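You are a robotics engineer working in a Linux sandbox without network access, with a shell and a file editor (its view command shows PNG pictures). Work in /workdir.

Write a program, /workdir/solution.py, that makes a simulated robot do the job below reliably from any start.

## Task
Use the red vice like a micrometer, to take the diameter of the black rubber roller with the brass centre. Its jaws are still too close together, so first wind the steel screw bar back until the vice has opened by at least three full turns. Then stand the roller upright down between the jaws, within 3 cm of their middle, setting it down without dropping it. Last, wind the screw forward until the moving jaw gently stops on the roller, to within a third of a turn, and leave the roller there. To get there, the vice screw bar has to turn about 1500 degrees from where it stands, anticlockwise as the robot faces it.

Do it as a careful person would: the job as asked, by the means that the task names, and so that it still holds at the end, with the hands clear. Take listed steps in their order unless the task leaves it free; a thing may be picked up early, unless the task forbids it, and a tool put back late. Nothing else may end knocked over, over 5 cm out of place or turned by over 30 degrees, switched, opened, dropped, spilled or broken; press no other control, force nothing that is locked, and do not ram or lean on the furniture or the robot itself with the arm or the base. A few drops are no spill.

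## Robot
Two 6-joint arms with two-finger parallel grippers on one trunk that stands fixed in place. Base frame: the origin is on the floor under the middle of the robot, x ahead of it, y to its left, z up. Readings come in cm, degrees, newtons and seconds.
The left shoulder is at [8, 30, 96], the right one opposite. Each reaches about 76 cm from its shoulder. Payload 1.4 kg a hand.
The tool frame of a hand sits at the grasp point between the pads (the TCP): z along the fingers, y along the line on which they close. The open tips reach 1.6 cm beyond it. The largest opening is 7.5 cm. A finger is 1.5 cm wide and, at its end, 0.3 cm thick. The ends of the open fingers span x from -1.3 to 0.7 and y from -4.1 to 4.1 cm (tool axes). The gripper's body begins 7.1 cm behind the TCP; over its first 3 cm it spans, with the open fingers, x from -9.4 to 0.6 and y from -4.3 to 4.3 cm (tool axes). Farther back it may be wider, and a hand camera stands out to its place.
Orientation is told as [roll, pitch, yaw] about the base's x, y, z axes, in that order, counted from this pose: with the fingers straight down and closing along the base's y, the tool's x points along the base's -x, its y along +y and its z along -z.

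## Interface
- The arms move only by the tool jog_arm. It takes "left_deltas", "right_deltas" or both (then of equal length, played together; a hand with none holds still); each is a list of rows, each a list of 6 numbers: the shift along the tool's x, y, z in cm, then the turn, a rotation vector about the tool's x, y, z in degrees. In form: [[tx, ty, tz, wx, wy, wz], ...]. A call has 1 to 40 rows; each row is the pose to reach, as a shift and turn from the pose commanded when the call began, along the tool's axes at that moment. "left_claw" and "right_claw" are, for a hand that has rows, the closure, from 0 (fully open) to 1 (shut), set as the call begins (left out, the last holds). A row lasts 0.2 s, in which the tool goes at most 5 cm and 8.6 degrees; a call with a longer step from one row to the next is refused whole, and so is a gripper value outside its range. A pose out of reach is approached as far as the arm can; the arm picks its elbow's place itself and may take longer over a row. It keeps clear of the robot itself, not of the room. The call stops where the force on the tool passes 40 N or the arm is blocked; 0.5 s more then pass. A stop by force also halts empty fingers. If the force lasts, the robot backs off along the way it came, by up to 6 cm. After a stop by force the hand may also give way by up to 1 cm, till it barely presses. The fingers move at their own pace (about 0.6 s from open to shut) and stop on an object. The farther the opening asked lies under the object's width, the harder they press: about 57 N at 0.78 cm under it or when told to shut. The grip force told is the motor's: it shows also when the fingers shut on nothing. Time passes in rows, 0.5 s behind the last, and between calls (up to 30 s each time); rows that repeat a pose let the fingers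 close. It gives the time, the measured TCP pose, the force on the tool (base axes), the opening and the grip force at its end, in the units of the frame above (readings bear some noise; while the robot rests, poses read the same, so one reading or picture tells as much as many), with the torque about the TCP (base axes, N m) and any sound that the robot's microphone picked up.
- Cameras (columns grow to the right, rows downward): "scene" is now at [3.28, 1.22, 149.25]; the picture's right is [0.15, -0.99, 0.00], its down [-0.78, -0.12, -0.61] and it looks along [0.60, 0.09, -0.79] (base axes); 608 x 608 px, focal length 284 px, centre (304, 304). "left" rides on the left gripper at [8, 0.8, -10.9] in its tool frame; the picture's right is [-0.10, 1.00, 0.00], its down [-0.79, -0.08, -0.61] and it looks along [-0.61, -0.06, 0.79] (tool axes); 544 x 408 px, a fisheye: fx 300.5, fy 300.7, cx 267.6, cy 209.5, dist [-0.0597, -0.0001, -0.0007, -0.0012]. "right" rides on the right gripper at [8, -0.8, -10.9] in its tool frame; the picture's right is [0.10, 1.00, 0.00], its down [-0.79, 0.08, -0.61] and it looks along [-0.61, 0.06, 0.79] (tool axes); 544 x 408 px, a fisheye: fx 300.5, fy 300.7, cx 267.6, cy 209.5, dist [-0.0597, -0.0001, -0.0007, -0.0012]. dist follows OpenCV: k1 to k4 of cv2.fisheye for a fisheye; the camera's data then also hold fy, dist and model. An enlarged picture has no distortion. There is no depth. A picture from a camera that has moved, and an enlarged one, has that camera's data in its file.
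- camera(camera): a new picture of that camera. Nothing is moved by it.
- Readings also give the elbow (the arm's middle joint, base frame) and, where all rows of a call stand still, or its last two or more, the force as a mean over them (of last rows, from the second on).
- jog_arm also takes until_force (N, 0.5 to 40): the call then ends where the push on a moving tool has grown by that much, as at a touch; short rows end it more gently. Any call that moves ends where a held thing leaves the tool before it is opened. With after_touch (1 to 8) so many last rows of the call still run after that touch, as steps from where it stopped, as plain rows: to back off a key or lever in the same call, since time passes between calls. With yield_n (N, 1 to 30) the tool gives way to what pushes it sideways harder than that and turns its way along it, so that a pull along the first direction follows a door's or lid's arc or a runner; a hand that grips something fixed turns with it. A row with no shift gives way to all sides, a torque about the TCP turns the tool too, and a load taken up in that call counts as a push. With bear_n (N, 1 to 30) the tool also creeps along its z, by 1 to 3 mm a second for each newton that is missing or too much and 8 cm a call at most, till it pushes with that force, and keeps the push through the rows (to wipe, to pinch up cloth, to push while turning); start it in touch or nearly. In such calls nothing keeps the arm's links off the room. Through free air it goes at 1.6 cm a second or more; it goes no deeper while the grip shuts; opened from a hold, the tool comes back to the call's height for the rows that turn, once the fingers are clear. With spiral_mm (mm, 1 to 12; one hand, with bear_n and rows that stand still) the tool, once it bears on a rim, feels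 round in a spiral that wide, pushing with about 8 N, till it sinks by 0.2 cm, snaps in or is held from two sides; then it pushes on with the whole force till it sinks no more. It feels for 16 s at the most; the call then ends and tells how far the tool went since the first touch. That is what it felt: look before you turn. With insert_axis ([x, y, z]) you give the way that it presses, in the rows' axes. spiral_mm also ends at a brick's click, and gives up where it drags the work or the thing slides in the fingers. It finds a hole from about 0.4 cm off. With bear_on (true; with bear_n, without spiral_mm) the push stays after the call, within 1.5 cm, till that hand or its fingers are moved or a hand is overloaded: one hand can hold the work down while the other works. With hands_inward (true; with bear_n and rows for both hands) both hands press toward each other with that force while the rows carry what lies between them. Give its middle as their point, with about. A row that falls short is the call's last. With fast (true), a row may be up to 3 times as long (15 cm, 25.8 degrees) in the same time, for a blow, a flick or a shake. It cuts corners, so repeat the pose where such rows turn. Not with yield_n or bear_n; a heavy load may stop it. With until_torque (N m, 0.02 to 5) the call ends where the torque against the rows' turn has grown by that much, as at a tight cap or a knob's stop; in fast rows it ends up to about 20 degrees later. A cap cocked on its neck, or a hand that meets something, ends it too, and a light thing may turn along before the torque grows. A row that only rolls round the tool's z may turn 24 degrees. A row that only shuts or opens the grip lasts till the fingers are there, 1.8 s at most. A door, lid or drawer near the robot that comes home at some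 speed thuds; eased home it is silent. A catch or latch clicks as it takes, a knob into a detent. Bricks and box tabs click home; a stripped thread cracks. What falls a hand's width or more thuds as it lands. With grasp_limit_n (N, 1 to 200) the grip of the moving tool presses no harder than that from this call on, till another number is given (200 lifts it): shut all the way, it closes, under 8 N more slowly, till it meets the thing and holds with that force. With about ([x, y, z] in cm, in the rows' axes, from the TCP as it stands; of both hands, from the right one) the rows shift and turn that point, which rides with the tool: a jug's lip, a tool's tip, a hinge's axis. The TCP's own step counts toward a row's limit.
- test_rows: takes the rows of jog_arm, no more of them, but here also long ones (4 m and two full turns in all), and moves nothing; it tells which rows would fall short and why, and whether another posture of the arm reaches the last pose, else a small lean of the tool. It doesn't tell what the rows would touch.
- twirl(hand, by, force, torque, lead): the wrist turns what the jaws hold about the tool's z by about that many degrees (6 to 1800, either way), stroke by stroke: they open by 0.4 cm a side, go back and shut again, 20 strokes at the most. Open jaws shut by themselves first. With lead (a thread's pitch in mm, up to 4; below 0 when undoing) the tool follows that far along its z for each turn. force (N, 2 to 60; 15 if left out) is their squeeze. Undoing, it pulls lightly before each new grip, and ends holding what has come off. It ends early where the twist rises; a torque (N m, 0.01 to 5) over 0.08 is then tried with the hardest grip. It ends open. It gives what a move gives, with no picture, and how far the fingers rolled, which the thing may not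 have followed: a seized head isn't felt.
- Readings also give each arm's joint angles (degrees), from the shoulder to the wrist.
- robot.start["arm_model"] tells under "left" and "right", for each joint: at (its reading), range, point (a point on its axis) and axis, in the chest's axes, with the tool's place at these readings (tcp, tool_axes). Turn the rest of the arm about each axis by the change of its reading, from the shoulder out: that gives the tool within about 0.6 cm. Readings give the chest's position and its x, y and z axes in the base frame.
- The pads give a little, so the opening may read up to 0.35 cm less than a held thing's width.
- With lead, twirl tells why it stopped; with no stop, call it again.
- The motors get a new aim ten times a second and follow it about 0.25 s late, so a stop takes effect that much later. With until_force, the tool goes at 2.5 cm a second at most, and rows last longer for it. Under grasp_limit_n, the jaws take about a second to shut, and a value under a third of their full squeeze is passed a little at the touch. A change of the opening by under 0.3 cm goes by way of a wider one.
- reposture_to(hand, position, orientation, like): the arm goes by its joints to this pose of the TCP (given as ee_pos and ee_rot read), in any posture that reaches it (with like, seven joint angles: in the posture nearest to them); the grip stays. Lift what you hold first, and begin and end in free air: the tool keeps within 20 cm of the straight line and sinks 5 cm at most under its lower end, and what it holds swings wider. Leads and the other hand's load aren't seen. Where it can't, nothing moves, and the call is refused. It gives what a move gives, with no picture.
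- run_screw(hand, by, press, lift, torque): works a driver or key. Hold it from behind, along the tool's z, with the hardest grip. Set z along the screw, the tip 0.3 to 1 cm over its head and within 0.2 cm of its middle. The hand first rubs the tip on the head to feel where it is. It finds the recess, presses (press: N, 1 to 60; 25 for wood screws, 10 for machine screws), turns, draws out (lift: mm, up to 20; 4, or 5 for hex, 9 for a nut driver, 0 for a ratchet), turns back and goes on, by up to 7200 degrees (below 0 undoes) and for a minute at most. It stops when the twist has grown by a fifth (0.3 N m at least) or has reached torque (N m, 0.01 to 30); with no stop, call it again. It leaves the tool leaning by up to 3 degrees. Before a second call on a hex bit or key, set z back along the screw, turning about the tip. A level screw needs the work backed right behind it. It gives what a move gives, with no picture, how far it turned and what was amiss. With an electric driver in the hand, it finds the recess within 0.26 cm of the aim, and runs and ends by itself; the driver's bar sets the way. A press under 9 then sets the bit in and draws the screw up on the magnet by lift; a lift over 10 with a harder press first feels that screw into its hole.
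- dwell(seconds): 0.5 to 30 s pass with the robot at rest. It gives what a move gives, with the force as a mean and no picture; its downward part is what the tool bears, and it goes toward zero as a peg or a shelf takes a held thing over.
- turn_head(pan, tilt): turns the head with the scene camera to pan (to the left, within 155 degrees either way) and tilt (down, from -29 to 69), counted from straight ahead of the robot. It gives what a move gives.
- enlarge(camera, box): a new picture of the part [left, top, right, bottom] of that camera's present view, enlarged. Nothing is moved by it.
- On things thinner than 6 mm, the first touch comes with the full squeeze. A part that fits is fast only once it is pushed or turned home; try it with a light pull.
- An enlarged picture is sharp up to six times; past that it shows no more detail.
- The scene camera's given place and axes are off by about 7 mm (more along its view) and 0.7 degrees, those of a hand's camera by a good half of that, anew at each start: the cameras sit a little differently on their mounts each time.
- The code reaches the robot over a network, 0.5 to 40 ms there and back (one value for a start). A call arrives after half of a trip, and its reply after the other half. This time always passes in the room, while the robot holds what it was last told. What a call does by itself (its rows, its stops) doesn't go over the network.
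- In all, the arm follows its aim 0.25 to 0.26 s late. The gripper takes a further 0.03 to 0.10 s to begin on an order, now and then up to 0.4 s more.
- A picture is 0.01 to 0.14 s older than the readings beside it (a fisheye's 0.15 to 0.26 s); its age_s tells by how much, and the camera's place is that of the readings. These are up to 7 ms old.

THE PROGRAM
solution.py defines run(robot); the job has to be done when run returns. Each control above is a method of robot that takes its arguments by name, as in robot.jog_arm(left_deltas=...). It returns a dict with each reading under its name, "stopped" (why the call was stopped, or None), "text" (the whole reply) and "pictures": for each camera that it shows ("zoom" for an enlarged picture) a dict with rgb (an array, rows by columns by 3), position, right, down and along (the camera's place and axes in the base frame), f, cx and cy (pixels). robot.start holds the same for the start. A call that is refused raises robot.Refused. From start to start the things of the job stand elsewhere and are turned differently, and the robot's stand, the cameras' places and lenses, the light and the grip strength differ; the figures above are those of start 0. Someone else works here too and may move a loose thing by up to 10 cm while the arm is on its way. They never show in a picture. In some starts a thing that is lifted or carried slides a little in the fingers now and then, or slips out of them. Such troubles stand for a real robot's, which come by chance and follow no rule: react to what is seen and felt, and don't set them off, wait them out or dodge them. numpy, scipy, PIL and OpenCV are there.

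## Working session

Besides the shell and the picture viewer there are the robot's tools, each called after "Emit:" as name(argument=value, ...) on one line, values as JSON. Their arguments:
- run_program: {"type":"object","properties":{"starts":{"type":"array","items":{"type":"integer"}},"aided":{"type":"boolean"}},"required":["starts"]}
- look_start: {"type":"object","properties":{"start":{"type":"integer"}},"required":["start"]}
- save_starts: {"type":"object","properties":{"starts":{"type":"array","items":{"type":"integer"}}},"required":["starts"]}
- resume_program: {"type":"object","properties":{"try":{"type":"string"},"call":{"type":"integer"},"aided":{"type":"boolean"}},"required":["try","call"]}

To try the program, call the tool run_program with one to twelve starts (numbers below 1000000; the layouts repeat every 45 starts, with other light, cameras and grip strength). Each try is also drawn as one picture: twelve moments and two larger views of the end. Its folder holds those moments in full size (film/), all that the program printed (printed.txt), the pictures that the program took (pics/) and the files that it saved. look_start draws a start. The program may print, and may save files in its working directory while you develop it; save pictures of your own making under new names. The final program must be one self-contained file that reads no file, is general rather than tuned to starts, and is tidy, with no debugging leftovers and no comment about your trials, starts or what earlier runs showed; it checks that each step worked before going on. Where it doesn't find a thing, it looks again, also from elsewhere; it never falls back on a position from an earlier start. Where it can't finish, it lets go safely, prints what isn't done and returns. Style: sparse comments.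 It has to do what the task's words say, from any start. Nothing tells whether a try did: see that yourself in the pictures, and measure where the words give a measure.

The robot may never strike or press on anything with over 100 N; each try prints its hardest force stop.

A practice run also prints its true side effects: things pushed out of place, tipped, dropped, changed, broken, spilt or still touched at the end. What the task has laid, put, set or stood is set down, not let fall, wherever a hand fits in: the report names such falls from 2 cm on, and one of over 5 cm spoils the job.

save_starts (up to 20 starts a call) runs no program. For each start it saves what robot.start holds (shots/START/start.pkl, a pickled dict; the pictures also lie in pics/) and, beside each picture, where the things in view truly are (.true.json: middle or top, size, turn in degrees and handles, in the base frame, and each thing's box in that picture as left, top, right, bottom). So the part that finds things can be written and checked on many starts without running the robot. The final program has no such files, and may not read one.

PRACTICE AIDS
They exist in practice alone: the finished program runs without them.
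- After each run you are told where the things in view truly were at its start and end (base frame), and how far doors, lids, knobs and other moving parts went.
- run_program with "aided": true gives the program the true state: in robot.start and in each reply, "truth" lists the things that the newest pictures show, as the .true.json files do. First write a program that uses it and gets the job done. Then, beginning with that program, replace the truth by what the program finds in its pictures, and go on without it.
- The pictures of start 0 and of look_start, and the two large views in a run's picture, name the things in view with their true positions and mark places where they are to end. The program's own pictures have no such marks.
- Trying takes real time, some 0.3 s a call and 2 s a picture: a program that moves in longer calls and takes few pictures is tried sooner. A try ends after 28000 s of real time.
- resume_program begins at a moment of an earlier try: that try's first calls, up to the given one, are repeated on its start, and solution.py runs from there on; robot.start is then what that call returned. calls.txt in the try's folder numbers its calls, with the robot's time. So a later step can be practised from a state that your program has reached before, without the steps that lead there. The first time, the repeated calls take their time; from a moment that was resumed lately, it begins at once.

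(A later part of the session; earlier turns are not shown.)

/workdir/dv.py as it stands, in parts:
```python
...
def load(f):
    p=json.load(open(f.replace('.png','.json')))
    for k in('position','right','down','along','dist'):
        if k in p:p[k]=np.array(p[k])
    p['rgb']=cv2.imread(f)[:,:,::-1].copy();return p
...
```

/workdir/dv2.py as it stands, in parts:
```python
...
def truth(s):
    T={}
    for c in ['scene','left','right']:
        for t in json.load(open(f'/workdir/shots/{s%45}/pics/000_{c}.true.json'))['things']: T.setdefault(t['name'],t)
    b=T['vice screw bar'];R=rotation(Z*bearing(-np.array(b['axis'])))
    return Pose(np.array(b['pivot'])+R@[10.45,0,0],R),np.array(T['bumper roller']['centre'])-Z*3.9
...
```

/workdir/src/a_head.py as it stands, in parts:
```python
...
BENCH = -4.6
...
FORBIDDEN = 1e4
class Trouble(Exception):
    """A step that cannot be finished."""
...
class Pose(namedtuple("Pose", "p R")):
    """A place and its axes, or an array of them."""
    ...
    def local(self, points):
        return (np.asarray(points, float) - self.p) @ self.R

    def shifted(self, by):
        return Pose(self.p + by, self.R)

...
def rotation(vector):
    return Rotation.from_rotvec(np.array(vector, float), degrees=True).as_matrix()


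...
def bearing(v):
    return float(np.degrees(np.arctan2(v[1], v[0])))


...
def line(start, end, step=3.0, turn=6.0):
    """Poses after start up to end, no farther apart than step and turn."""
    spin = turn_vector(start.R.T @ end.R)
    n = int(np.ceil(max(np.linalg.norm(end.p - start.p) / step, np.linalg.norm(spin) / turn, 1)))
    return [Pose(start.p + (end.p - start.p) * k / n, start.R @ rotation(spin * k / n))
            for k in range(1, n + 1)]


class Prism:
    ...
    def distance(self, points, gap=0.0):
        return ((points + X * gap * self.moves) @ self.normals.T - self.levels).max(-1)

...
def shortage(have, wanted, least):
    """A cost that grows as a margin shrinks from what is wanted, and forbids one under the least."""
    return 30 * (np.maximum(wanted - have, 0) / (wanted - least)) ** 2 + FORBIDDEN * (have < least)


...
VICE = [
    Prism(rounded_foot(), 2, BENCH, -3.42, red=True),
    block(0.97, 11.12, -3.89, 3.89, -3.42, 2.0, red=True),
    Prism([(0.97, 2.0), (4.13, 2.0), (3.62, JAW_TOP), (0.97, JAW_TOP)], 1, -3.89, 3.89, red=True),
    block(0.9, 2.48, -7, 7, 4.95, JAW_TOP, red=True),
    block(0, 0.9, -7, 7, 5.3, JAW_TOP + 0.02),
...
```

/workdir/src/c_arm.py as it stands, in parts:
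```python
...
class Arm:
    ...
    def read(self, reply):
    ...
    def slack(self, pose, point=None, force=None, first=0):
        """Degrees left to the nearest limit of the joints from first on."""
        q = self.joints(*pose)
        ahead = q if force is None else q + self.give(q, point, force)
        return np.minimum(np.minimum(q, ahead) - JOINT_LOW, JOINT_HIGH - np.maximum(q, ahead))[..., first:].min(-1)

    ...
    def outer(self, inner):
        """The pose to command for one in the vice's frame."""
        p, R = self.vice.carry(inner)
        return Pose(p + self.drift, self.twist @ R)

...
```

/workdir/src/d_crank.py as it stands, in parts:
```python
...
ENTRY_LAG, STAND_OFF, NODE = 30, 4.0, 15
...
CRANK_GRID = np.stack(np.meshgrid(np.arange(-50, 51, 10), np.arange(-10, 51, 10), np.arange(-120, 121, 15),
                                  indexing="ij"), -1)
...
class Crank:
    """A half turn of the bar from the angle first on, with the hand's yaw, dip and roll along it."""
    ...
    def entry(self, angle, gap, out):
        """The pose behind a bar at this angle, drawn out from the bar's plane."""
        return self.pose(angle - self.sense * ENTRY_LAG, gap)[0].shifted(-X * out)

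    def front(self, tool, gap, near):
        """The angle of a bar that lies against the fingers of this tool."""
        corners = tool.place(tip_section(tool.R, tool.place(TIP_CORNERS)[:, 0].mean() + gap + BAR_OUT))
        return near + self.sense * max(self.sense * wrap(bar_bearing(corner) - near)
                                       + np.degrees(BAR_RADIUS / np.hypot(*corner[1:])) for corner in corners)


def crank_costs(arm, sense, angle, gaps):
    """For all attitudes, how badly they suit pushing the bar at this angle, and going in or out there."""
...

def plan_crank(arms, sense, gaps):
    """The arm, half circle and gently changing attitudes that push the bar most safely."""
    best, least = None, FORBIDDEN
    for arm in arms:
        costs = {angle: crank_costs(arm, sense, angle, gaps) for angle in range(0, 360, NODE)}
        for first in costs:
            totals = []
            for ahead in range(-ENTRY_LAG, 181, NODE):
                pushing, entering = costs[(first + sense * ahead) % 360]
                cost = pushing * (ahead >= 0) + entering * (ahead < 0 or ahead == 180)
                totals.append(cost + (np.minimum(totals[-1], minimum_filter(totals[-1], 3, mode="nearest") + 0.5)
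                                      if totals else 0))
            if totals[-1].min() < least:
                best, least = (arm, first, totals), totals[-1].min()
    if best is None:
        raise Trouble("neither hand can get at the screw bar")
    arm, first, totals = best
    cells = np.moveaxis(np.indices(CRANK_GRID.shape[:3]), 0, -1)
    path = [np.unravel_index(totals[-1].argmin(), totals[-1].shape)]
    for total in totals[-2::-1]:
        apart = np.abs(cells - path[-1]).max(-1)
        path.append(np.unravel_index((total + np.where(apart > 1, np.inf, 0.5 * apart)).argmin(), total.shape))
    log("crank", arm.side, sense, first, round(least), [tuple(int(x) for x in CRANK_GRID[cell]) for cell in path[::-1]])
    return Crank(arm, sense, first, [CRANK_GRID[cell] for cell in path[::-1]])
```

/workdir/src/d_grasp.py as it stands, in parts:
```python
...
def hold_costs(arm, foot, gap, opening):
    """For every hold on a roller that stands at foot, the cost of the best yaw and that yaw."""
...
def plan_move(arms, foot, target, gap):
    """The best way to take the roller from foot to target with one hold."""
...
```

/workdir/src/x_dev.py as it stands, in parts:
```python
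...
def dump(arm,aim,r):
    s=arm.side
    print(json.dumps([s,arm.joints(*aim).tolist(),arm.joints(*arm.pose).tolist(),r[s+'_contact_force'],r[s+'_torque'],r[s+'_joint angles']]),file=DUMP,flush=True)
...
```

```bash
cd /workdir; ls runs | tail -15; for d in runs/014_*; do echo $d $(grep -c NOTE $d/log.txt) $(grep read_screw $d/log.txt | tail -2 | tr '\n' ' '); done; grep -n "NOTE\|TROUBLE\|^crank" runs/014_start69/log.txt | cut -c1-330 | head -30
```

```text
013_start0
013_start15
013_start34
014_start49
014_start51
014_start53
014_start55
014_start59
014_start62
014_start66
014_start69
014_start70
014_start74
014_start82
014_start89
runs/014_start49 0 read_screw 2900 2908 12.2 true 2907.8 read_screw 2999 3005 9.5 true 3005.2
runs/014_start51 0 read_screw 2900 2908 8.3 true 2907.8 read_screw 3000 3005 7.0 true 3005.1
runs/014_start53 0 read_screw 2895 2909 4.9 true 2908.9 read_screw 2997 3008 4.5 true 3007.5
runs/014_start55 0 read_screw 2907 2908 10.1 true 2907.3 read_screw 3003 3007 2.1 true 3006.3
runs/014_start59 0 read_screw 2910 2907 3.1 true 2908.5 read_screw 3002 3005 4.6 true 3005.2
runs/014_start62 0 read_screw 2911 2909 9.4 true 2908.9 read_screw 3012 3006 10.6 true 3005.9
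runs/014_start66 0 read_screw 2907 2908 2.4 true 2908.6 read_screw 3011 3004 3.5 true 3004.8
runs/014_start69 19 read_screw 2965 2961 5.5 true 2961.4 read_screw 3012 3011 10.3 true 3010.8
runs/014_start70 0 read_screw 2909 2908 7.8 true 2907.8 read_screw 2999 3008 2.9 true 3007.2
runs/014_start74 0 read_screw 2913 2909 7.2 true 2908.3 read_screw 3011 3009 7.0 true 3009.1
runs/014_start82 0 read_screw 2896 2910 8.1 true 2910.3 read_screw 2997 3012 4.3 true 3012.0
runs/014_start89 0 read_screw 2952 2963 3.4 true 2962.5 read_screw 3006 3015 2.4 true 3014.7
4:crank right 1 45 88 [(10, 30, 90), (10, 30, 90), (10, 20, 75), (10, 20, 60), (10, 20, 45), (0, 20, 30), (0, 20, 15), (0, 20, 0), (10, 20, -15), (20, 30, -30), (10, 30, -45), (0, 30, -60), (0, 30, -75), (-10, 30, -90), (-10, 30, -90)]
196:crank right -1 135 100 [(-20, 20, -105), (-10, 30, -90), (-10, 20, -75), (-10, 20, -60), (-10, 20, -60), (0, 30, -75), (0, 30, -75), (0, 30, -75), (10, 30, -60), (20, 30, -60), (20, 30, -45), (30, 30, -60), (30, 30, -60), (30, 30, -60), (40, 30, -45)]
208:NOTE call 256 right hand out of reach, approached as far as the arm can row 3 (row 3: joint 3 at its end (1 is at the shoulder); short by 0.7 cm and 3.0 degrees)
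212:NOTE call 259 right hand out of reach, approached as far as the arm can row 1 (row 1: joint 3 at its end (1 is at the shoulder); short by 1.2 cm and 5.0 degrees)
213:NOTE call 260 right hand out of reach, approached as far as the arm can row 1 (row 1: joint 3 at its end (1 is at the shoulder); short by 1.2 cm and 5.0 degrees)
214:NOTE call 261 right hand out of reach, approached as far as the arm can row 1 (row 1: joint 3 at its end (1 is at the shoulder); short by 1.2 cm and 5.0 degrees)
218:NOTE call 264 right hand out of reach, approached as far as the arm can row 1 (row 1: joint 3 at its end (1 is at the shoulder); short by 1.2 cm and 5.0 degrees)
219:NOTE call 265 right hand out of reach, approached as far as the arm can row 1 (row 1: joint 3 at its end (1 is at the shoulder); short by 1.0 cm and 4.0 degrees)
220:NOTE call 266 right hand out of reach, approached as far as the arm can row 1 (row 1: joint 3 at its end (1 is at the shoulder); short by 1.2 cm and 5.0 degrees)
224:NOTE call 269 right hand out of reach, approached as far as the arm can row 1 (row 1: joint 3 at its end (1 is at the shoulder); short by 0.7 cm and 3.0 degrees)
240:NOTE call 289 right hand out of reach, approached as far as the arm can row 2 (row 2: joint 3 at its end (1 is at the shoulder); short by 0.5 cm and 2.0 degrees)
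244:NOTE call 292 right hand out of reach, approached as far as the arm can row 1 (row 1: joint 3 at its end (1 is at the shoulder); short by 1.5 cm and 4.0 degrees)
248:NOTE call 295 right hand out of reach, approached as far as the arm can row 1 (row 1: joint 3 at its end (1 is at the shoulder); short by 0.8 cm and 3.0 degrees)
264:NOTE call 315 right hand out of reach, approached as far as the arm can row 3 (row 3: joint 3 at its end (1 is at the shoulder); short by 0.6 cm and 2.0 degrees)
268:NOTE call 318 right hand out of reach, approached as far as the arm can row 1 (row 1: joint 3 at its end (1 is at the shoulder); short by 0.8 cm and 3.0 degrees)
284:NOTE call 338 right hand out of reach, approached as far as the arm can row 3 (row 3: joint 3 at its end (1 is at the shoulder); short by 0.4 cm and 2.0 degrees)
299:NOTE call 355 right hand out of reach, approached as far as the arm can row 3 (row 3: joint 3 at its end (1 is at the shoulder); short by 0.7 cm and 3.0 degrees)
303:NOTE call 358 right hand out of reach, approached as far as the arm can row 1 (row 1: joint 3 at its end (1 is at the shoulder); short by 1.1 cm and 5.0 degrees)
304:NOTE call 359 right hand out of reach, approached as far as the arm can row 1 (row 1: joint 3 at its end (1 is at the shoulder); short by 0.6 cm and 3.0 degrees)
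305:NOTE call 360 right hand out of reach, approached as far as the arm can row 1 (row 1: joint 3 at its end (1 is at the shoulder); short by 0.7 cm and 3.0 degrees)
338:NOTE call 398 right hand out of reach, approached as far as the arm can row 4 (row 4: joint 3 at its end (1 is at the shoulder); short by 1.2 cm and 5.0 degrees)
358:TROUBLE the jaw met nothing [-2.75  0.1   1.7 ] tilt 0
359:crank right -1 120 61 [(-10, 30, -90), (0, 30, -75), (-10, 20, -60), (0, 20, -45), (0, 20, -30), (0, 20, -15), (-10, 20, 0), (-20, 20, 15), (-30, 20, 30), (-20, 30, 45), (-10, 30, 60), (0, 30, 75), (10, 30, 90), (10, 30, 90), (20, 30, 105)]
383:crank right 1 60 61 [(10, 30, 90), (0, 30, 75), (10, 20, 60), (0, 20, 45), (0, 20, 30), (0, 20, 15), (10, 20, 0), (20, 20, -15), (30, 20, -30), (20, 30, -45), (10, 30, -60), (0, 30, -75), (-10, 30, -90), (-10, 30, -90), (-20, 30, -105)]
```

```bash
cd /workdir; python - <<'E'
import pickle,glob,json,numpy as np
s=pickle.load(open(sorted(glob.glob('shots/*/start.pkl'))[0],'rb'))
for j in s['arm_model']['right']['joints'] if 'joints' in s['arm_model']['right'] else s['arm_model']['right'].items(): print(j)
rows=[json.loads(l) for l in open('runs/014_start69/dump.txt')]
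np.set_printoptions(precision=1,suppress=True,linewidth=200)
a=np.array([r[1] for r in rows]);b=np.array([r[2] for r in rows]);c=np.array([r[5] for r in rows])
print(a.max(0),b.max(0),c.max(0));print(a.min(0),b.min(0),c.min(0))
for i in np.argsort(-a[:,2])[:8]: print(a[i],b[i],c[i])
E
```

```text
('at', [-0.13, 26.79, 0.0, 93.32, 59.86, 90.37, -0.3])
('range', [[-148.0, 173.0], [-88.0, 118.0], [0.0, 0.0], [2.0, 175.0], [-88.0, 88.0], [2.0, 178.0], [-118.0, 118.0]])
('point', [[6.0, -30.0, -4.09], [8.0, -30.0, 0.0], [8.0, -30.0, 0.0], [19.9, -30.03, 23.57], [44.1, -30.09, 16.47], [48.06, -30.1, 9.07], [44.11, -30.11, 5.54]])
('axis', [[0.0, 0.0, 1.0], [0.0023, 1.0, 0.0], [0.0, 0.0, 0.0], [0.0023, 1.0, 0.0], [0.0023, 1.0, 0.0], [-1.0, 0.0023, -0.0006], [0.0006, -0.0064, -1.0]])
('slides', [False, False, False, False, False, False, False])
('tcp', [39.72, -30.21, -7.57])
('tool_axes', [[-1.0, -0.0029, -0.0006], [-0.0029, 1.0, -0.0064], [0.0006, -0.0064, -1.0]])
[ 56.6  65.  166.7  80.9  57.7  65.1] [ 56.8  66.1 175.4  81.6  59.2  65.1] [ 56.8  66.2   0.  175.3  81.7 157.9  65.1]
[ -61.6  -48.5   24.9  -45.3  -67.9 -107.3] [ -61.4  -49.4   24.2  -44.9  -67.9 -106.7] [ -61.3  -49.2    0.    24.   -44.8   30.9 -106.6]
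[ 45.2  -5.9 166.7 -27.2 -46.4 -56.4] [ 44.5  -5.3 166.3 -27.7 -45.4 -57. ] [ 44.5  -5.1   0.  166.2 -27.6 135.5 -56.9]
[ -34.8  -15.2  166.7   -8.    55.8 -101.7] [ -33.7  -15.6  166.4   -8.3   54.4 -100.3] [ -33.5  -15.6    0.   166.4   -8.5   35.7 -100.1]
[ 44.4  -5.1 166.5 -28.4 -45.8 -57.2] [ 43.8  -4.2 165.9 -29.  -45.  -57.7] [ 43.8  -4.2   0.  165.8 -28.9 134.9 -57.7]
[ 44.1  -5.1 165.8 -27.9 -45.5 -57.5] [ 43.4  -3.6 165.8 -29.8 -44.9 -58.1] [ 43.4  -3.4   0.  165.7 -30.  134.9 -58.2]
[ 43.5  -4.7 165.3 -28.3 -45.1 -58. ] [ 43.4  -4.6 165.4 -28.3 -44.7 -58.1] [ 43.5  -4.5   0.  165.3 -28.2 134.8 -58.1]
[ 42.9  -3.8 165.1 -29.3 -44.7 -58.6] [ 42.4  -2.9 164.6 -29.6 -43.9 -58.8] [ 42.4  -2.8   0.  164.5 -29.7 133.9 -58.9]
[ 42.1  -2.8 165.  -30.8 -44.  -59.4] [ 41.9  -2.5 164.5 -30.7 -43.6 -59.6] [ 41.9  -2.4   0.  164.5 -30.7 133.7 -59.6]
[ 27.3 -39.2 164.4 -14.8 -25.6 -32.3] [ 28.1 -40.4 164.6 -14.2 -26.4 -32.2] [ 28.1 -40.3   0.  164.5 -14.2 116.4 -32.2]
```

```bash
cd /workdir; sed -n 196,226p runs/014_start69/log.txt | cut -c1-200; python - <<'E'
import pickle,glob,json,numpy as np
rows=[json.loads(l) for l in open('runs/014_start69/dump.txt')]
np.set_printoptions(precision=1,suppress=True,linewidth=200)
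a=np.array([r[1] for r in rows]);b=np.array([r[2] for r in rows]);c=np.array([r[5] for r in rows])
i0=np.where(c[:,3]>172)[0]
print(i0)
for i in range(i0[0]-5,i0[0]+8): print(i,a[i],b[i],c[i],rows[i][3])
E
```

```text
crank right -1 135 100 [(-20, 20, -105), (-10, 30, -90), (-10, 20, -75), (-10, 20, -60), (-10, 20, -60), (0, 30, -75), (0, 30, -75), (0, 30, -75), (10, 30, -60), (20, 30, -60), (20, 30, -45), (30, 30,
PIC call 242 camera right t None wall 795
sight True 0.84 174 gap 7.68 7.41 [-0.49  0.53  0.38] [ 3.7  -0.9  -0.77] [0.24 0.04 0.04 0.28]
PIC call 246 camera right t None wall 818
sight True 0.73 143 gap 7.4 7.41 [-0.08 -0.54  1.44] [ 0.11 -2.72  0.04] [0.12 0.05 0.03 0.09]
bar error -1.2 clarity 8.2 screw 4322 true 4322.7
  want 12 front 7 screw 4322 true 4323 r 6.1 x -0.4 force 0.0 limit 8.0 soft 0.59 F -1.3 |F| 6 tilt 1
  want -13 front -7 screw 4313 true 4319 r 6.1 x 0.4 force 0.8 limit 8.0 soft 0.58 F 0.3 |F| 1 tilt 1
  want -27 front -19 screw 4301 true 4306 r 5.7 x 0.5 force 2.0 limit 8.0 soft 0.56 F 0.5 |F| 5 tilt 2
  want -39 front -34 screw 4286 true 4292 r 5.7 x 0.4 force 3.0 limit 8.0 soft 0.48 F -0.1 |F| 4 tilt 1
  want -45 front -42 screw 4278 true 4285 r 5.7 x 0.4 force 3.7 limit 8.0 soft 0.43 F 1.6 |F| 2 tilt 1
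  want -47 front -44 screw 4276 true 4283 r 5.6 x 0.4 force 4.1 limit 8.0 soft 0.43 F 5.0 |F| 6 tilt 1
NOTE call 256 right hand out of reach, approached as far as the arm can row 3 (row 3: joint 3 at its end (1 is at the shoulder); short by 0.7 cm and 3.0 degrees)
PIC call 258 camera right t None wall 843
sight True 0.74 169 gap 7.32 7.33 [-0.09 -0.34  1.35] [ 0.14 -2.94  0.25] [0.1  0.04 0.02 0.09]
bar error 7.3 clarity 12.7 screw 4283 true 4282.9
NOTE call 259 right hand out of reach, approached as far as the arm can row 1 (row 1: joint 3 at its end (1 is at the shoulder); short by 1.2 cm and 5.0 degrees)
NOTE call 260 right hand out of reach, approached as far as the arm can row 1 (row 1: joint 3 at its end (1 is at the shoulder); short by 1.2 cm and 5.0 degrees)
NOTE call 261 right hand out of reach, approached as far as the arm can row 1 (row 1: joint 3 at its end (1 is at the shoulder); short by 1.2 cm and 5.0 degrees)
PIC call 263 camera right t None wall 856
sight True 0.76 162 gap 7.34 7.34 [-0.02 -0.24  1.42] [ 0.47 -2.95  0.22] [0.1  0.04 0.03 0.09]
bar error 0.5 clarity 13.7 screw 4284 true 4282.9
NOTE call 264 right hand out of reach, approached as far as the arm can row 1 (row 1: joint 3 at its end (1 is at the shoulder); short by 1.2 cm and 5.0 degrees)
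NOTE call 265 right hand out of reach, approached as far as the arm can row 1 (row 1: joint 3 at its end (1 is at the shoulder); short by 1.0 cm and 4.0 degrees)
NOTE call 266 right hand out of reach, approached as far as the arm can row 1 (row 1: joint 3 at its end (1 is at the shoulder); short by 1.2 cm and 5.0 degrees)
PIC call 268 camera right t None wall 865
sight True 0.76 152 gap 7.34 7.34 [ 0.   -0.06  1.43] [ 0.98 -2.87  0.16] [0.11 0.04 0.03 0.09]
bar error -0.0 clarity 6.1 screw 4284 true 4282.9
NOTE call 269 right hand out of reach, approached as far as the arm can row 1 (row 1: joint 3 at its end (1 is at the shoulder); short by 0.7 cm and 3.0 degrees)
PIC call 273 camera right t None wall 877
sight True 0.71 85 gap 7.36 7.34 [-0.64  0.64  0.37] [ 3.45 -1.53 -0.58] [0.13 0.04 0.05 0.1 ]
[207 208 209 210 211 212 213 214 232 233 234 252 253 271 286 287 288 289 323]
202 [-30.5  -4.3 157.4  -8.2  54.2 -98.5] [-30.4  -4.9 156.9 -11.2  55.  -99.7] [-30.3  -4.9   0.  156.9 -11.4  35.  -99.5] [0.7, 2.9, 2.2]
203 [-30.7  -0.8 154.5  -3.   56.7 -98.8] [-30.6  -1.6 153.6  -5.8  56.9 -99.8] [-30.4  -1.7   0.  153.6  -6.   33.2 -99.5] [0.9, -0.7, 1.6]
204 [-30.4  -0.3 154.9  -3.4  56.8 -98.5] [-30.4  -1.1 154.2  -7.6  57.2 -98.7] [-30.3  -1.3   0.  154.2  -7.6  32.9 -98.6] [0.6, -1.9, 5.3]
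205 [-30.   -7.5 159.3 -13.7  51.5 -98.4] [-30.2  -6.9 158.7 -13.   52.3 -98.5] [-30.1  -7.    0.  158.7 -13.   37.8 -98.3] [-1.4, -1.8, 0.5]
206 [ -36.7  -16.6  163.8   -1.8   55.7 -107.3] [ -36.   -15.9  163.5   -2.8   54.9 -106.7] [ -36.   -16.     0.   163.6   -2.8   35.1 -106.6] [3.6, -1.1, -1.1]
207 [ 51.2   2.2 161.6 -29.8 -64.3 -63. ] [-14.4 -35.2 175.1 -16.7  28.3 -86.7] [-14.3 -35.    0.  175.  -16.8  61.7 -86.6] [-0.9, -0.5, 3.4]
208 [ 44.   12.1 158.  -45.1 -58.7 -73. ] [-13.6 -35.1 175.1 -16.7  27.3 -86.7] [-13.4 -35.1   0.  175.  -16.7  63.  -86.6] [2.2, -1.8, -0.9]
209 [ 51.6   5.7 162.  -33.8 -64.6 -62.8] [-11.4 -35.9 175.2 -17.   24.4 -85.9] [-11.2 -35.8   0.  175.2 -17.   65.7 -85.9] [-0.5, -0.5, 1.7]
210 [ 51.6   5.7 162.  -33.8 -64.6 -62.8] [ -9.  -36.3 175.2 -16.8  21.6 -85.2] [ -8.8 -36.4   0.  175.2 -16.8  68.7 -85.1] [1.9, -1.7, -0.5]
211 [ 44.1  12.  157.7 -44.6 -58.6 -72.6] [ -6.7 -37.3 175.3 -16.5  18.7 -84.2] [ -6.5 -37.2   0.  175.2 -16.6  71.5 -84.1] [0.1, -1.4, 0.5]
212 [ 51.6   5.6 161.7 -33.4 -64.5 -62.5] [ -3.7 -37.2 175.3 -16.8  14.8 -83.1] [ -3.6 -37.2   0.  175.2 -16.7  75.4 -82.9] [1.9, -3.7, -1.7]
213 [ 51.6   5.6 161.7 -33.4 -64.5 -62.5] [ -0.3 -37.5 175.3 -17.   10.5 -81.8] [ -0.2 -37.5   0.  175.3 -16.9  79.6 -81.8] [1.8, -2.2, -2.5]
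214 [ 44.3  11.6 157.2 -43.3 -58.6 -71.6] [  5.2 -37.4 175.4 -18.4   3.6 -79.9] [  5.4 -37.4   0.  175.3 -18.3  86.6 -79.9] [-2.5, -3.4, 1.9]
```

```bash
cd /workdir; cat t20.py; echo ------; cat t18.py; echo -----; cat dv2.py | head -60; ls shots | wc -l; nproc
```

```text
exec(open('t18.py').read().split('seen=set()')[0])
for s in range(45):
    vice,rol=truth(s);vice=vice.shifted(vice.R[:,0]*.3);foot=vice.local(rol);foot[2]=BENCH
    for a in arms:a.vice=vice
    m=plan_move(arms,foot,np.array([-3.7,0,1.6]),7.4);a=m.arm
    o=[]
    for z in (9.2,7.6,4.4,1.6):
        P=holding_pose(np.array([-3.7,0,z]),m.place_yaw,m.hold);o.append((a.pulled_in(P).p-P.p)[:2])
    if np.abs(o).max()>0 or m.cost>25: print(s,round(m.cost),a.side,m.hold,round(m.pick_yaw),round(m.place_yaw),*o)
------
exec(open('dv2.py').read())
for f in ('c_arm','d_crank','d_grasp'): exec(open(f'/workdir/src/{f}.py').read())
log=lambda *a:None
class Rb: pass
r=Rb();r.start=pickle.load(open(f'shots/0/start.pkl','rb'))
arms=[Arm(r,x) for x in('left','right')]
rec=[]
def follow(self,poses,claw=None,**o):
    prev=self.aim
    for p in poses:
        assert np.linalg.norm(p.p-prev.p)<5 and np.linalg.norm(turn_vector(prev.R.T@p.R))<8.6,(p,prev)
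        prev=p
    rec.extend(poses);self.aim=self.pose=poses[-1];return True
Arm.follow=follow
def check(a,gap,skip=0):
    P=Pose(np.array([p.p for p in rec]),np.array([p.R for p in rec]));rec.clear()
    I=a.vice.inverse().carry(P);S=np.vstack(hand_spheres(7.5))
    el,wr,_=a.links(a.joints(*P))
    return np.array([room(S,I,VICE+[TABLE,LEVEL_BAR],gap).min(),room(S,I,CLUTTER,gap).min(),a.over_plate(P).min(),a.slack(P).min()]).round(1)
seen=set()
for s in range(45):
    vice,rol=truth(s);vice=vice.shifted(vice.R[:,0]*.45);foot=vice.local(rol);foot[2]=BENCH
    for a in arms:a.vice=vice;a.park()
    rec.clear();out=[]
    key=tuple((vice.p/2).round())
    if 0:
      seen.add(key)
      for sense in (1,-1):
        c=plan_crank(arms,sense,(4.8,7.25));a=c.arm
        a.travel(c.pose(c.first-sense*ENTRY_LAG,4.8 if sense>0 else 7.25)[0].shifted(-X*6));o1=check(a,4.8 if sense>0 else 7.25);o2=[]
        for k in (0,60,120,170):
            a.aim=a.outer(c.pose(c.first+sense*k,7.25)[0].shifted(-X*4));a.rise();a.park();o2.append(check(a,7.25))
        out+=[a.side,c.first,o1,np.min(o2,0)]
      print(s,vice.p,*out)
    t=time.time();m=plan_move(arms,foot,np.array([-3.6,0,1.3]),7.25);t=time.time()-t;a=m.arm
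    look=a.pulled_in(holding_pose(m.target+Z*6,m.place_yaw,m.hold),7)
    a.travel(look);a.rise();o1=check(a,7.25);a.travel(a.pulled_in(holding_pose(foot,m.pick_yaw,m.hold).shifted(Z*5)));a.rise();a.park()
    print('   ',s,round(m.cost),a.side,m.hold,round(m.pick_yaw),round(m.place_yaw),o1,check(a,7.25),round(t,1),a.joints(*a.outer(holding_pose(m.target,m.place_yaw,m.hold))).round())
-----
import json,pickle,glob,sys,time
for f in ('a_head','b_vision'): exec(open(f'/workdir/src/{f}.py').read())
np.set_printoptions(precision=2,suppress=True,linewidth=200)
def loadpic(f):
    p=json.load(open(f.replace('.png','.json')));p['rgb']=cv2.imread(f)[:,:,::-1].copy();return p
def truth(s):
    T={}
    for c in ['scene','left','right']:
        for t in json.load(open(f'/workdir/shots/{s%45}/pics/000_{c}.true.json'))['things']: T.setdefault(t['name'],t)
    b=T['vice screw bar'];R=rotation(Z*bearing(-np.array(b['axis'])))
    return Pose(np.array(b['pivot'])+R@[10.45,0,0],R),np.array(T['bumper roller']['centre'])-Z*3.9
def startof(f): return int(f.split('_start')[1].split('/')[0])
def toolpose(d,h): return Pose(np.array(d[h+'_ee_pos']),Rotation.from_euler('xyz',d[h+'_ee_rot'],degrees=True).as_matrix()@FINGERS_DOWN)
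def overlay(view,pts,sc=1,I=None,col=(0,255,0)):
    if I is None:
        I=cv2.resize(view.rgb[:,:,::-1],None,fx=sc,fy=sc,interpolation=cv2.INTER_CUBIC)
        e=cv2.morphologyEx(cv2.resize(view.hidden,None,fx=sc,fy=sc),cv2.MORPH_GRADIENT,np.ones((2,2),np.uint8));I[e>0]=(255,200,0)
    for u in view.project(pts)*sc:
        if abs(u).max()<5000: cv2.circle(I,(int(u[0]),int(u[1])),0,col,-1)
    return I
def vicepts(view,pose,gap):
    P=VICE_POINTS-np.outer(VICE_MOVES,X*gap);e=pose.local(view.eye)
    return pose.place(P[first_hit(e,P,gap)[0]>np.linalg.norm(P-e,axis=1)-.1])
50
2
```

```bash
cd /workdir; cp -r src src_bak14; python - <<'E'
s=open('src/d_crank.py').read()
i=s.index('def plan_crank')
s=s[:i]+'''def cheapest_course(costs):
    """Attitudes that change gently from node to node, given the cost of each at each node; with their sum."""
    totals = [costs[0]]
    for cost in costs[1:]:
        totals.append(cost + np.minimum(totals[-1], minimum_filter(totals[-1], 3, mode="nearest") + 0.5))
    cells = np.moveaxis(np.indices(CRANK_GRID.shape[:3]), 0, -1)
    path = [np.unravel_index(totals[-1].argmin(), totals[-1].shape)]
    for total in totals[-2::-1]:
        apart = np.abs(cells - path[-1]).max(-1)
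        path.append(np.unravel_index((total + np.where(apart > 1, np.inf, 0.5 * apart)).argmin(), total.shape))
    return totals[-1].min(), [CRANK_GRID[cell] for cell in path[::-1]]


def plan_crank(arms, sense, gaps):
    """The arm, half circle and attitudes that push the bar most safely."""
    plans = []
    for arm in arms:
        costs = {angle: crank_costs(arm, sense, angle, gaps) for angle in range(0, 360, NODE)}
        for first in costs:
            nodes = [(ahead, *costs[(first + sense * ahead) % 360]) for ahead in range(-ENTRY_LAG, 181, NODE)]
            cost, course = cheapest_course([pushing * (ahead >= 0) + entering * (ahead < 0 or ahead == 180)
                                            for ahead, pushing, entering in nodes])
            if cost < FORBIDDEN:
                crank = Crank(arm, sense, first, course)
                plans.append((cost + shortage(crank.return_slack(max(gaps)), 10, 2), crank))
    cost, crank = min(plans, key=lambda plan: plan[0], default=(FORBIDDEN, None))
    if cost >= FORBIDDEN:
        raise Trouble("neither hand can get at the screw bar")
    log("crank", crank.arm.side, sense, crank.first, round(cost), round(crank.return_slack(max(gaps))), crank.course.astype(int).tolist())
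    return crank
'''
s=s.replace('''    def front(self, tool''','''    def return_slack(self, gap):
        """Degrees left to the joints' limits on the straight ways back to the beginning."""
        begin, *ends = (self.arm.outer(self.entry(self.first + self.sense * ahead, gap, STAND_OFF))
                        for ahead in (0, 90, 150, 180 + ENTRY_LAG - 10))
        poses = [pose for end in ends for pose in line(end, begin, 1.5, 20)]
        return self.arm.slack(Pose(*map(np.array, zip(*poses)))).min()

    def front(self, tool''')
open('src/d_crank.py','w').write(s)
E
cat > t21.py <<'E'
exec(open('t18.py').read().split('seen=set()')[0])
import sys
log=lambda *a:OUT.append(a[1:6])
rng=np.random.default_rng(int(sys.argv[1]))
for s in range(int(sys.argv[1]),45,2):
    vice,rol=truth(s);vice=vice.shifted(vice.R[:,0]*.3+rng.normal(size=3)*.6)
    for a in arms:a.vice=vice
    OUT=[];t=time.time()
    for sense,g in((1,(5,7.4)),(-1,(7.4,4.8))):
        try: plan_crank(arms,sense,g)
        except Trouble: OUT.append('FAIL')
    print(s,vice.p.round(),round(bearing(vice.R[:,0])),OUT,round(time.time()-t,1),flush=True)
E
(python t21.py 0 > /tmp/o0 2>&1 &) ; python t21.py 1 > /tmp/o1 2>&1; sleep 8; cat /tmp/o0 /tmp/o1 | sort -n | sed 's/np.int64//g'
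```

```text
0 [61. 20. 90.] 45 [('right', 1, 105, 10, 19), ('right', -1, 75, 10, 19)] 3.2
1 [58. 17. 90.] 45 [('right', 1, 105, 11, 13), ('right', -1, 75, 10, 13)] 3.2
2 [57.  9. 90.] 45 [('right', 1, 105, 12, 12), ('right', -1, 75, 13, 16)] 3.2
3 [57. 10. 90.] 45 [('right', 1, 105, 13, 11), ('right', -1, 75, 14, 15)] 3.2
4 [51. 24. 89.] 45 [('right', 1, 90, 18, 15), ('right', -1, 75, 11, 13)] 3.2
5 [50. 17. 90.] 45 [('right', 1, 90, 21, 10), ('right', -1, 75, 14, 12)] 3.2
6 [ 51. -24.  90.] 0 [('left', 1, 60, 82, 18), ('left', -1, 135, 62, 37)] 3.3
7 [61. 13. 90.] 45 [('right', 1, 105, 11, 14), ('right', -1, 75, 10, 13)] 3.2
8 [56.  9. 89.] 45 [('right', 1, 105, 15, 23), ('right', -1, 75, 15, 14)] 3.1
9 [53. 13. 89.] 45 [('right', 1, 105, 18, 27), ('right', -1, 75, 15, 13)] 3.2
10 [64.  2. 89.] 45 [('right', 1, 105, 13, 11), ('right', -1, 75, 10, 11)] 3.1
11 [54. 20. 89.] 45 [('right', 1, 105, 11, 11), ('right', -1, 75, 11, 11)] 3.1
12 [61. 13. 90.] 45 [('right', 1, 105, 11, 14), ('right', -1, 75, 10, 13)] 3.0
13 [57.  9. 90.] 45 [('right', 1, 105, 13, 10), ('right', -1, 75, 14, 15)] 3.0
14 [60. -8. 90.] -45 [('left', 1, 105, 12, 9), ('left', -1, 75, 12, 11)] 3.1
15 [59. -7. 90.] -45 [('left', 1, 105, 12, 14), ('left', -1, 75, 12, 10)] 3.2
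16 [65.  2. 89.] 45 [('right', 1, 105, 13, 12), ('right', -1, 75, 10, 12)] 3.1
17 [ 50. -25.  89.] 0 [('left', 1, 60, 92, 12), ('left', -1, 135, 64, 32)] 3.2
18 [ 51. -24.  90.] 0 [('left', 1, 60, 80, 18), ('left', -1, 135, 61, 37)] 3.2
19 [57. 16. 90.] 45 [('right', 1, 105, 11, 12), ('right', -1, 75, 11, 12)] 3.3
20 [53. 13. 90.] 45 [('right', 1, 105, 20, 11), ('right', -1, 75, 15, 13)] 3.1
21 [60. -8. 89.] -45 [('left', 1, 105, 12, 9), ('left', -1, 75, 12, 10)] 3.2
22 [58. 16. 90.] 45 [('right', 1, 105, 11, 13), ('right', -1, 75, 10, 12)] 3.2
23 [55. 13. 90.] 45 [('right', 1, 105, 12, 13), ('right', -1, 75, 12, 11)] 3.2
24 [ 52. -29.  90.] 0 [('right', 1, 45, 81, 9), ('right', -1, 165, 112, 5)] 3.1
25 [64.  1. 90.] 45 [('right', 1, 105, 13, 12), ('right', -1, 75, 10, 11)] 3.3
26 [58. 16. 91.] 45 [('right', 1, 105, 11, 14), ('right', -1, 75, 10, 14)] 3.2
27 [61. 12. 89.] 45 [('right', 1, 105, 11, 12), ('right', -1, 75, 10, 11)] 3.2
28 [65.  3. 90.] 45 [('right', 1, 105, 12, 12), ('right', -1, 75, 10, 11)] 3.2
29 [57.  9. 90.] 45 [('right', 1, 105, 13, 11), ('right', -1, 75, 14, 15)] 3.2
30 [ 52. -23.  91.] 0 [('right', 1, 60, 57, 14), ('left', -1, 120, 42, 16)] 3.2
31 [54. 20. 89.] 45 [('right', 1, 105, 11, 11), ('right', -1, 75, 11, 11)] 3.2
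32 [58. 17. 90.] 45 [('right', 1, 105, 10, 14), ('right', -1, 75, 10, 14)] 3.2
33 [58. 10. 90.] 45 [('right', 1, 105, 12, 13), ('right', -1, 75, 13, 14)] 3.2
34 [ 51. -29.  90.] 0 [('right', 1, 45, 87, 9), ('right', -1, 165, 117, 4)] 3.1
35 [57. 10. 89.] 45 [('right', 1, 105, 13, 10), ('right', -1, 75, 14, 14)] 3.1
36 [57.  9. 90.] 45 [('right', 1, 105, 13, 11), ('right', -1, 75, 14, 15)] 3.1
37 [65. 16. 90.] 45 [('right', 1, 105, 10, 21), ('right', -1, 75, 10, 12)] 3.0
38 [65.  1. 89.] 45 [('right', 1, 105, 13, 12), ('right', -1, 75, 10, 11)] 3.1
39 [57. 16. 89.] 45 [('right', 1, 105, 11, 11), ('right', -1, 75, 11, 10)] 3.1
40 [ 52. -30.  91.] 0 [('right', 1, 75, 93, 9), ('right', -1, 105, 100, 8)] 3.1
41 [57.  9. 89.] 45 [('right', 1, 105, 13, 10), ('right', -1, 75, 15, 12)] 3.2
42 [57. 16. 89.] 45 [('right', 1, 105, 11, 11), ('right', -1, 75, 11, 11)] 3.2
43 [53. 20. 89.] 45 [('right', 1, 105, 14, 10), ('right', -1, 75, 11, 10)] 3.1
44 [65. 10. 90.] 45 [('right', 1, 105, 10, 18), ('right', -1, 75, 10, 17)] 3.1
```

```bash
cd /workdir; cat > t22.py <<'E'
exec(open('t18.py').read().split('seen=set()')[0])
import sys
rng=np.random.default_rng(int(sys.argv[1]))
for s in range(int(sys.argv[1]),45,2):
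    vice,rol=truth(s);vice=vice.shifted(vice.R[:,0]*.3);foot=vice.local(rol);foot[2]=BENCH
    for a in arms:a.vice=vice
    out=[];bad=[]
    for k in range(8):
        f=foot+8*rotation(Z*45*k)@X
        if f[0]<2 or min(p.distance(f+Z*z) for p in VICE for z in (1,7))<3.2: out.append('   -');continue
        m=plan_move(arms,f,np.array([-3.7,0,1.6]),7.4)
        out.append('%4d'%min(m.cost,9999))
        if m.cost>=FORBIDDEN:
            bad.append((f[:2].round().tolist(),[int(min(9999,hold_costs(a,f,7.4,7.5)[0].min())) for a in arms]))
    print(s,vice.p[:2].round(),round(bearing(vice.R[:,0])),foot[:2].round(),'%d|'%plan_move(arms,foot,np.array([-3.7,0,1.6]),7.4).cost,*out,bad,flush=True)
E
(python t22.py 0 > /tmp/o0 2>&1 &) ; python t22.py 1 > /tmp/o1 2>&1; sleep 10; cat /tmp/o0 /tmp/o1 | sort -n | sed 's/np.int64//g'
```

```text
0 [61. 20.] 45 [19.  2.] 5|   24    7    5    -    -    -   35   58 []
1 [57. 16.] 45 [24.  7.] 6|    9    7    8    7    7    6    9   14 []
2 [57.  9.] 45 [17.  3.] 11|   11   10   11    -    -    -   15   15 []
3 [57.  9.] 45 [25.  3.] 11|   22   12   11   10   11   11   22   50 []
4 [50. 23.] 45 [18.  3.] 1|    2    1    1    -    -    -    2    3 []
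5 [50. 16.] 45 [23.  6.] 4|    4    4    4    4    -    5    4    4 []
6 [ 52. -24.] 0 [26.  4.] 45| 6499 5797   40    4    9    7   25 5341 []
7 [61. 13.] 45 [18.  8.] 7|    8    8   11    9    -    -    8   10 []
8 [57.  9.] 45 [23.  8.] 10|   14   11   15   12   12   11   13   14 []
9 [54. 13.] 45 [21.  7.] 7|    7    8    9    8    -    -    7    8 []
10 [64.  2.] 45 [15.  7.] 36|   24   26   29   21    -    -    -   32 []
11 [54. 20.] 45 [22.  4.] 2|    6    3    3    3    -   12    4    8 []
12 [61. 13.] 45 [18.  7.] 7|    8    8   10    9    -    -   13   10 []
13 [57.  9.] 45 [19.  4.] 10|   13   10   11    -    -    -   15   15 []
14 [59. -8.] -45 [15.  2.] 51|   15   45   73    -    -    -    -   10 []
15 [59. -8.] -45 [22.  3.] 17| 5142 5889 5398   52    -   10   10   14 []
16 [64.  2.] 45 [23.  8.] 24|   55   29   30   27    -   29   75 5289 []
17 [ 52. -24.] 0 [25.  7.] 35| 6570 5965   37    3    5   11   34 5311 []
18 [ 52. -24.] 0 [17.  4.] 12|   36   12    2    -    -    -    2   10 []
19 [57. 16.] 45 [25.  2.] 7|   35    9    6    6    6    7   28   70 []
20 [54. 13.] 45 [25.  6.] 7|    9    8    8    8    7    7    9   10 []
21 [59. -8.] -45 [21.  4.] 21| 5154 5990 5580   83    -   24   10   14 []
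22 [57. 16.] 45 [16.  4.] 15|    6    6    7    -    -    -   17    7 []
23 [54. 13.] 45 [19.  4.] 7|    7    8    8    -    -    -    8    8 []
24 [ 52. -29.] 0 [18.  2.] 7|   53    8    1    -    -    -    2    9 []
25 [64.  2.] 45 [26.  6.] 28| 5522   46   28   26   24   34 5777 6674 []
26 [57. 16.] 45 [25.  3.] 6|   28    7    6    6    6    6   22   52 []
27 [61. 13.] 45 [24.  6.] 8|   28   11    9    8    8    8   23   56 []
28 [64.  2.] 45 [18.  6.] 24|   32   26   27   26    -    -   61 5092 []
29 [57.  9.] 45 [15.  7.] 21|   10   11   13   13    -    -    -   10 []
30 [ 52. -24.] 0 [20.  4.] 12| 5136   33    3    -    -    -    4   26 []
31 [54. 20.] 45 [20.  5.] 2|    3    3    3    3    -    -    3    4 []
32 [57. 16.] 45 [19.  7.] 6|    6    7    8    7    -    -    6    7 []
33 [57.  9.] 45 [29.  3.] 14|   58   15   11   10   10   15   53 5276 []
34 [ 52. -29.] 0 [18.  4.] 5|   36    6    0    -    -    -    3   14 []
35 [57.  9.] 45 [28.  6.] 11|   22   15   12   11   10   11   21   50 []
36 [57.  9.] 45 [25.  8.] 10|   15   11   15   12   10   10   14   16 []
37 [64. 16.] 45 [17.  7.] 7|   12    8    8    7    -    -   26   30 []
38 [64.  2.] 45 [14.  8.] 31|   24   27   31   14    -    -    -   25 []
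39 [57. 16.] 45 [28.  2.] 9| 5157   12    6    6    6   10   68 5509 []
40 [ 52. -29.] 0 [18.  2.] 10|   44    8    1    -    -    -    1    9 []
41 [57.  9.] 45 [22.  4.] 10|   14   10   11   11    -   20   16   21 []
42 [57. 16.] 45 [27.  2.] 9|   55    9    6    6    6    9   38 5194 []
43 [54. 20.] 45 [17.  6.] 3|    2    3    3    -    -    -    6    3 []
44 [64.  9.] 45 [18.  4.] 15|   32   15   14    -    -    -   73 5129 []
```

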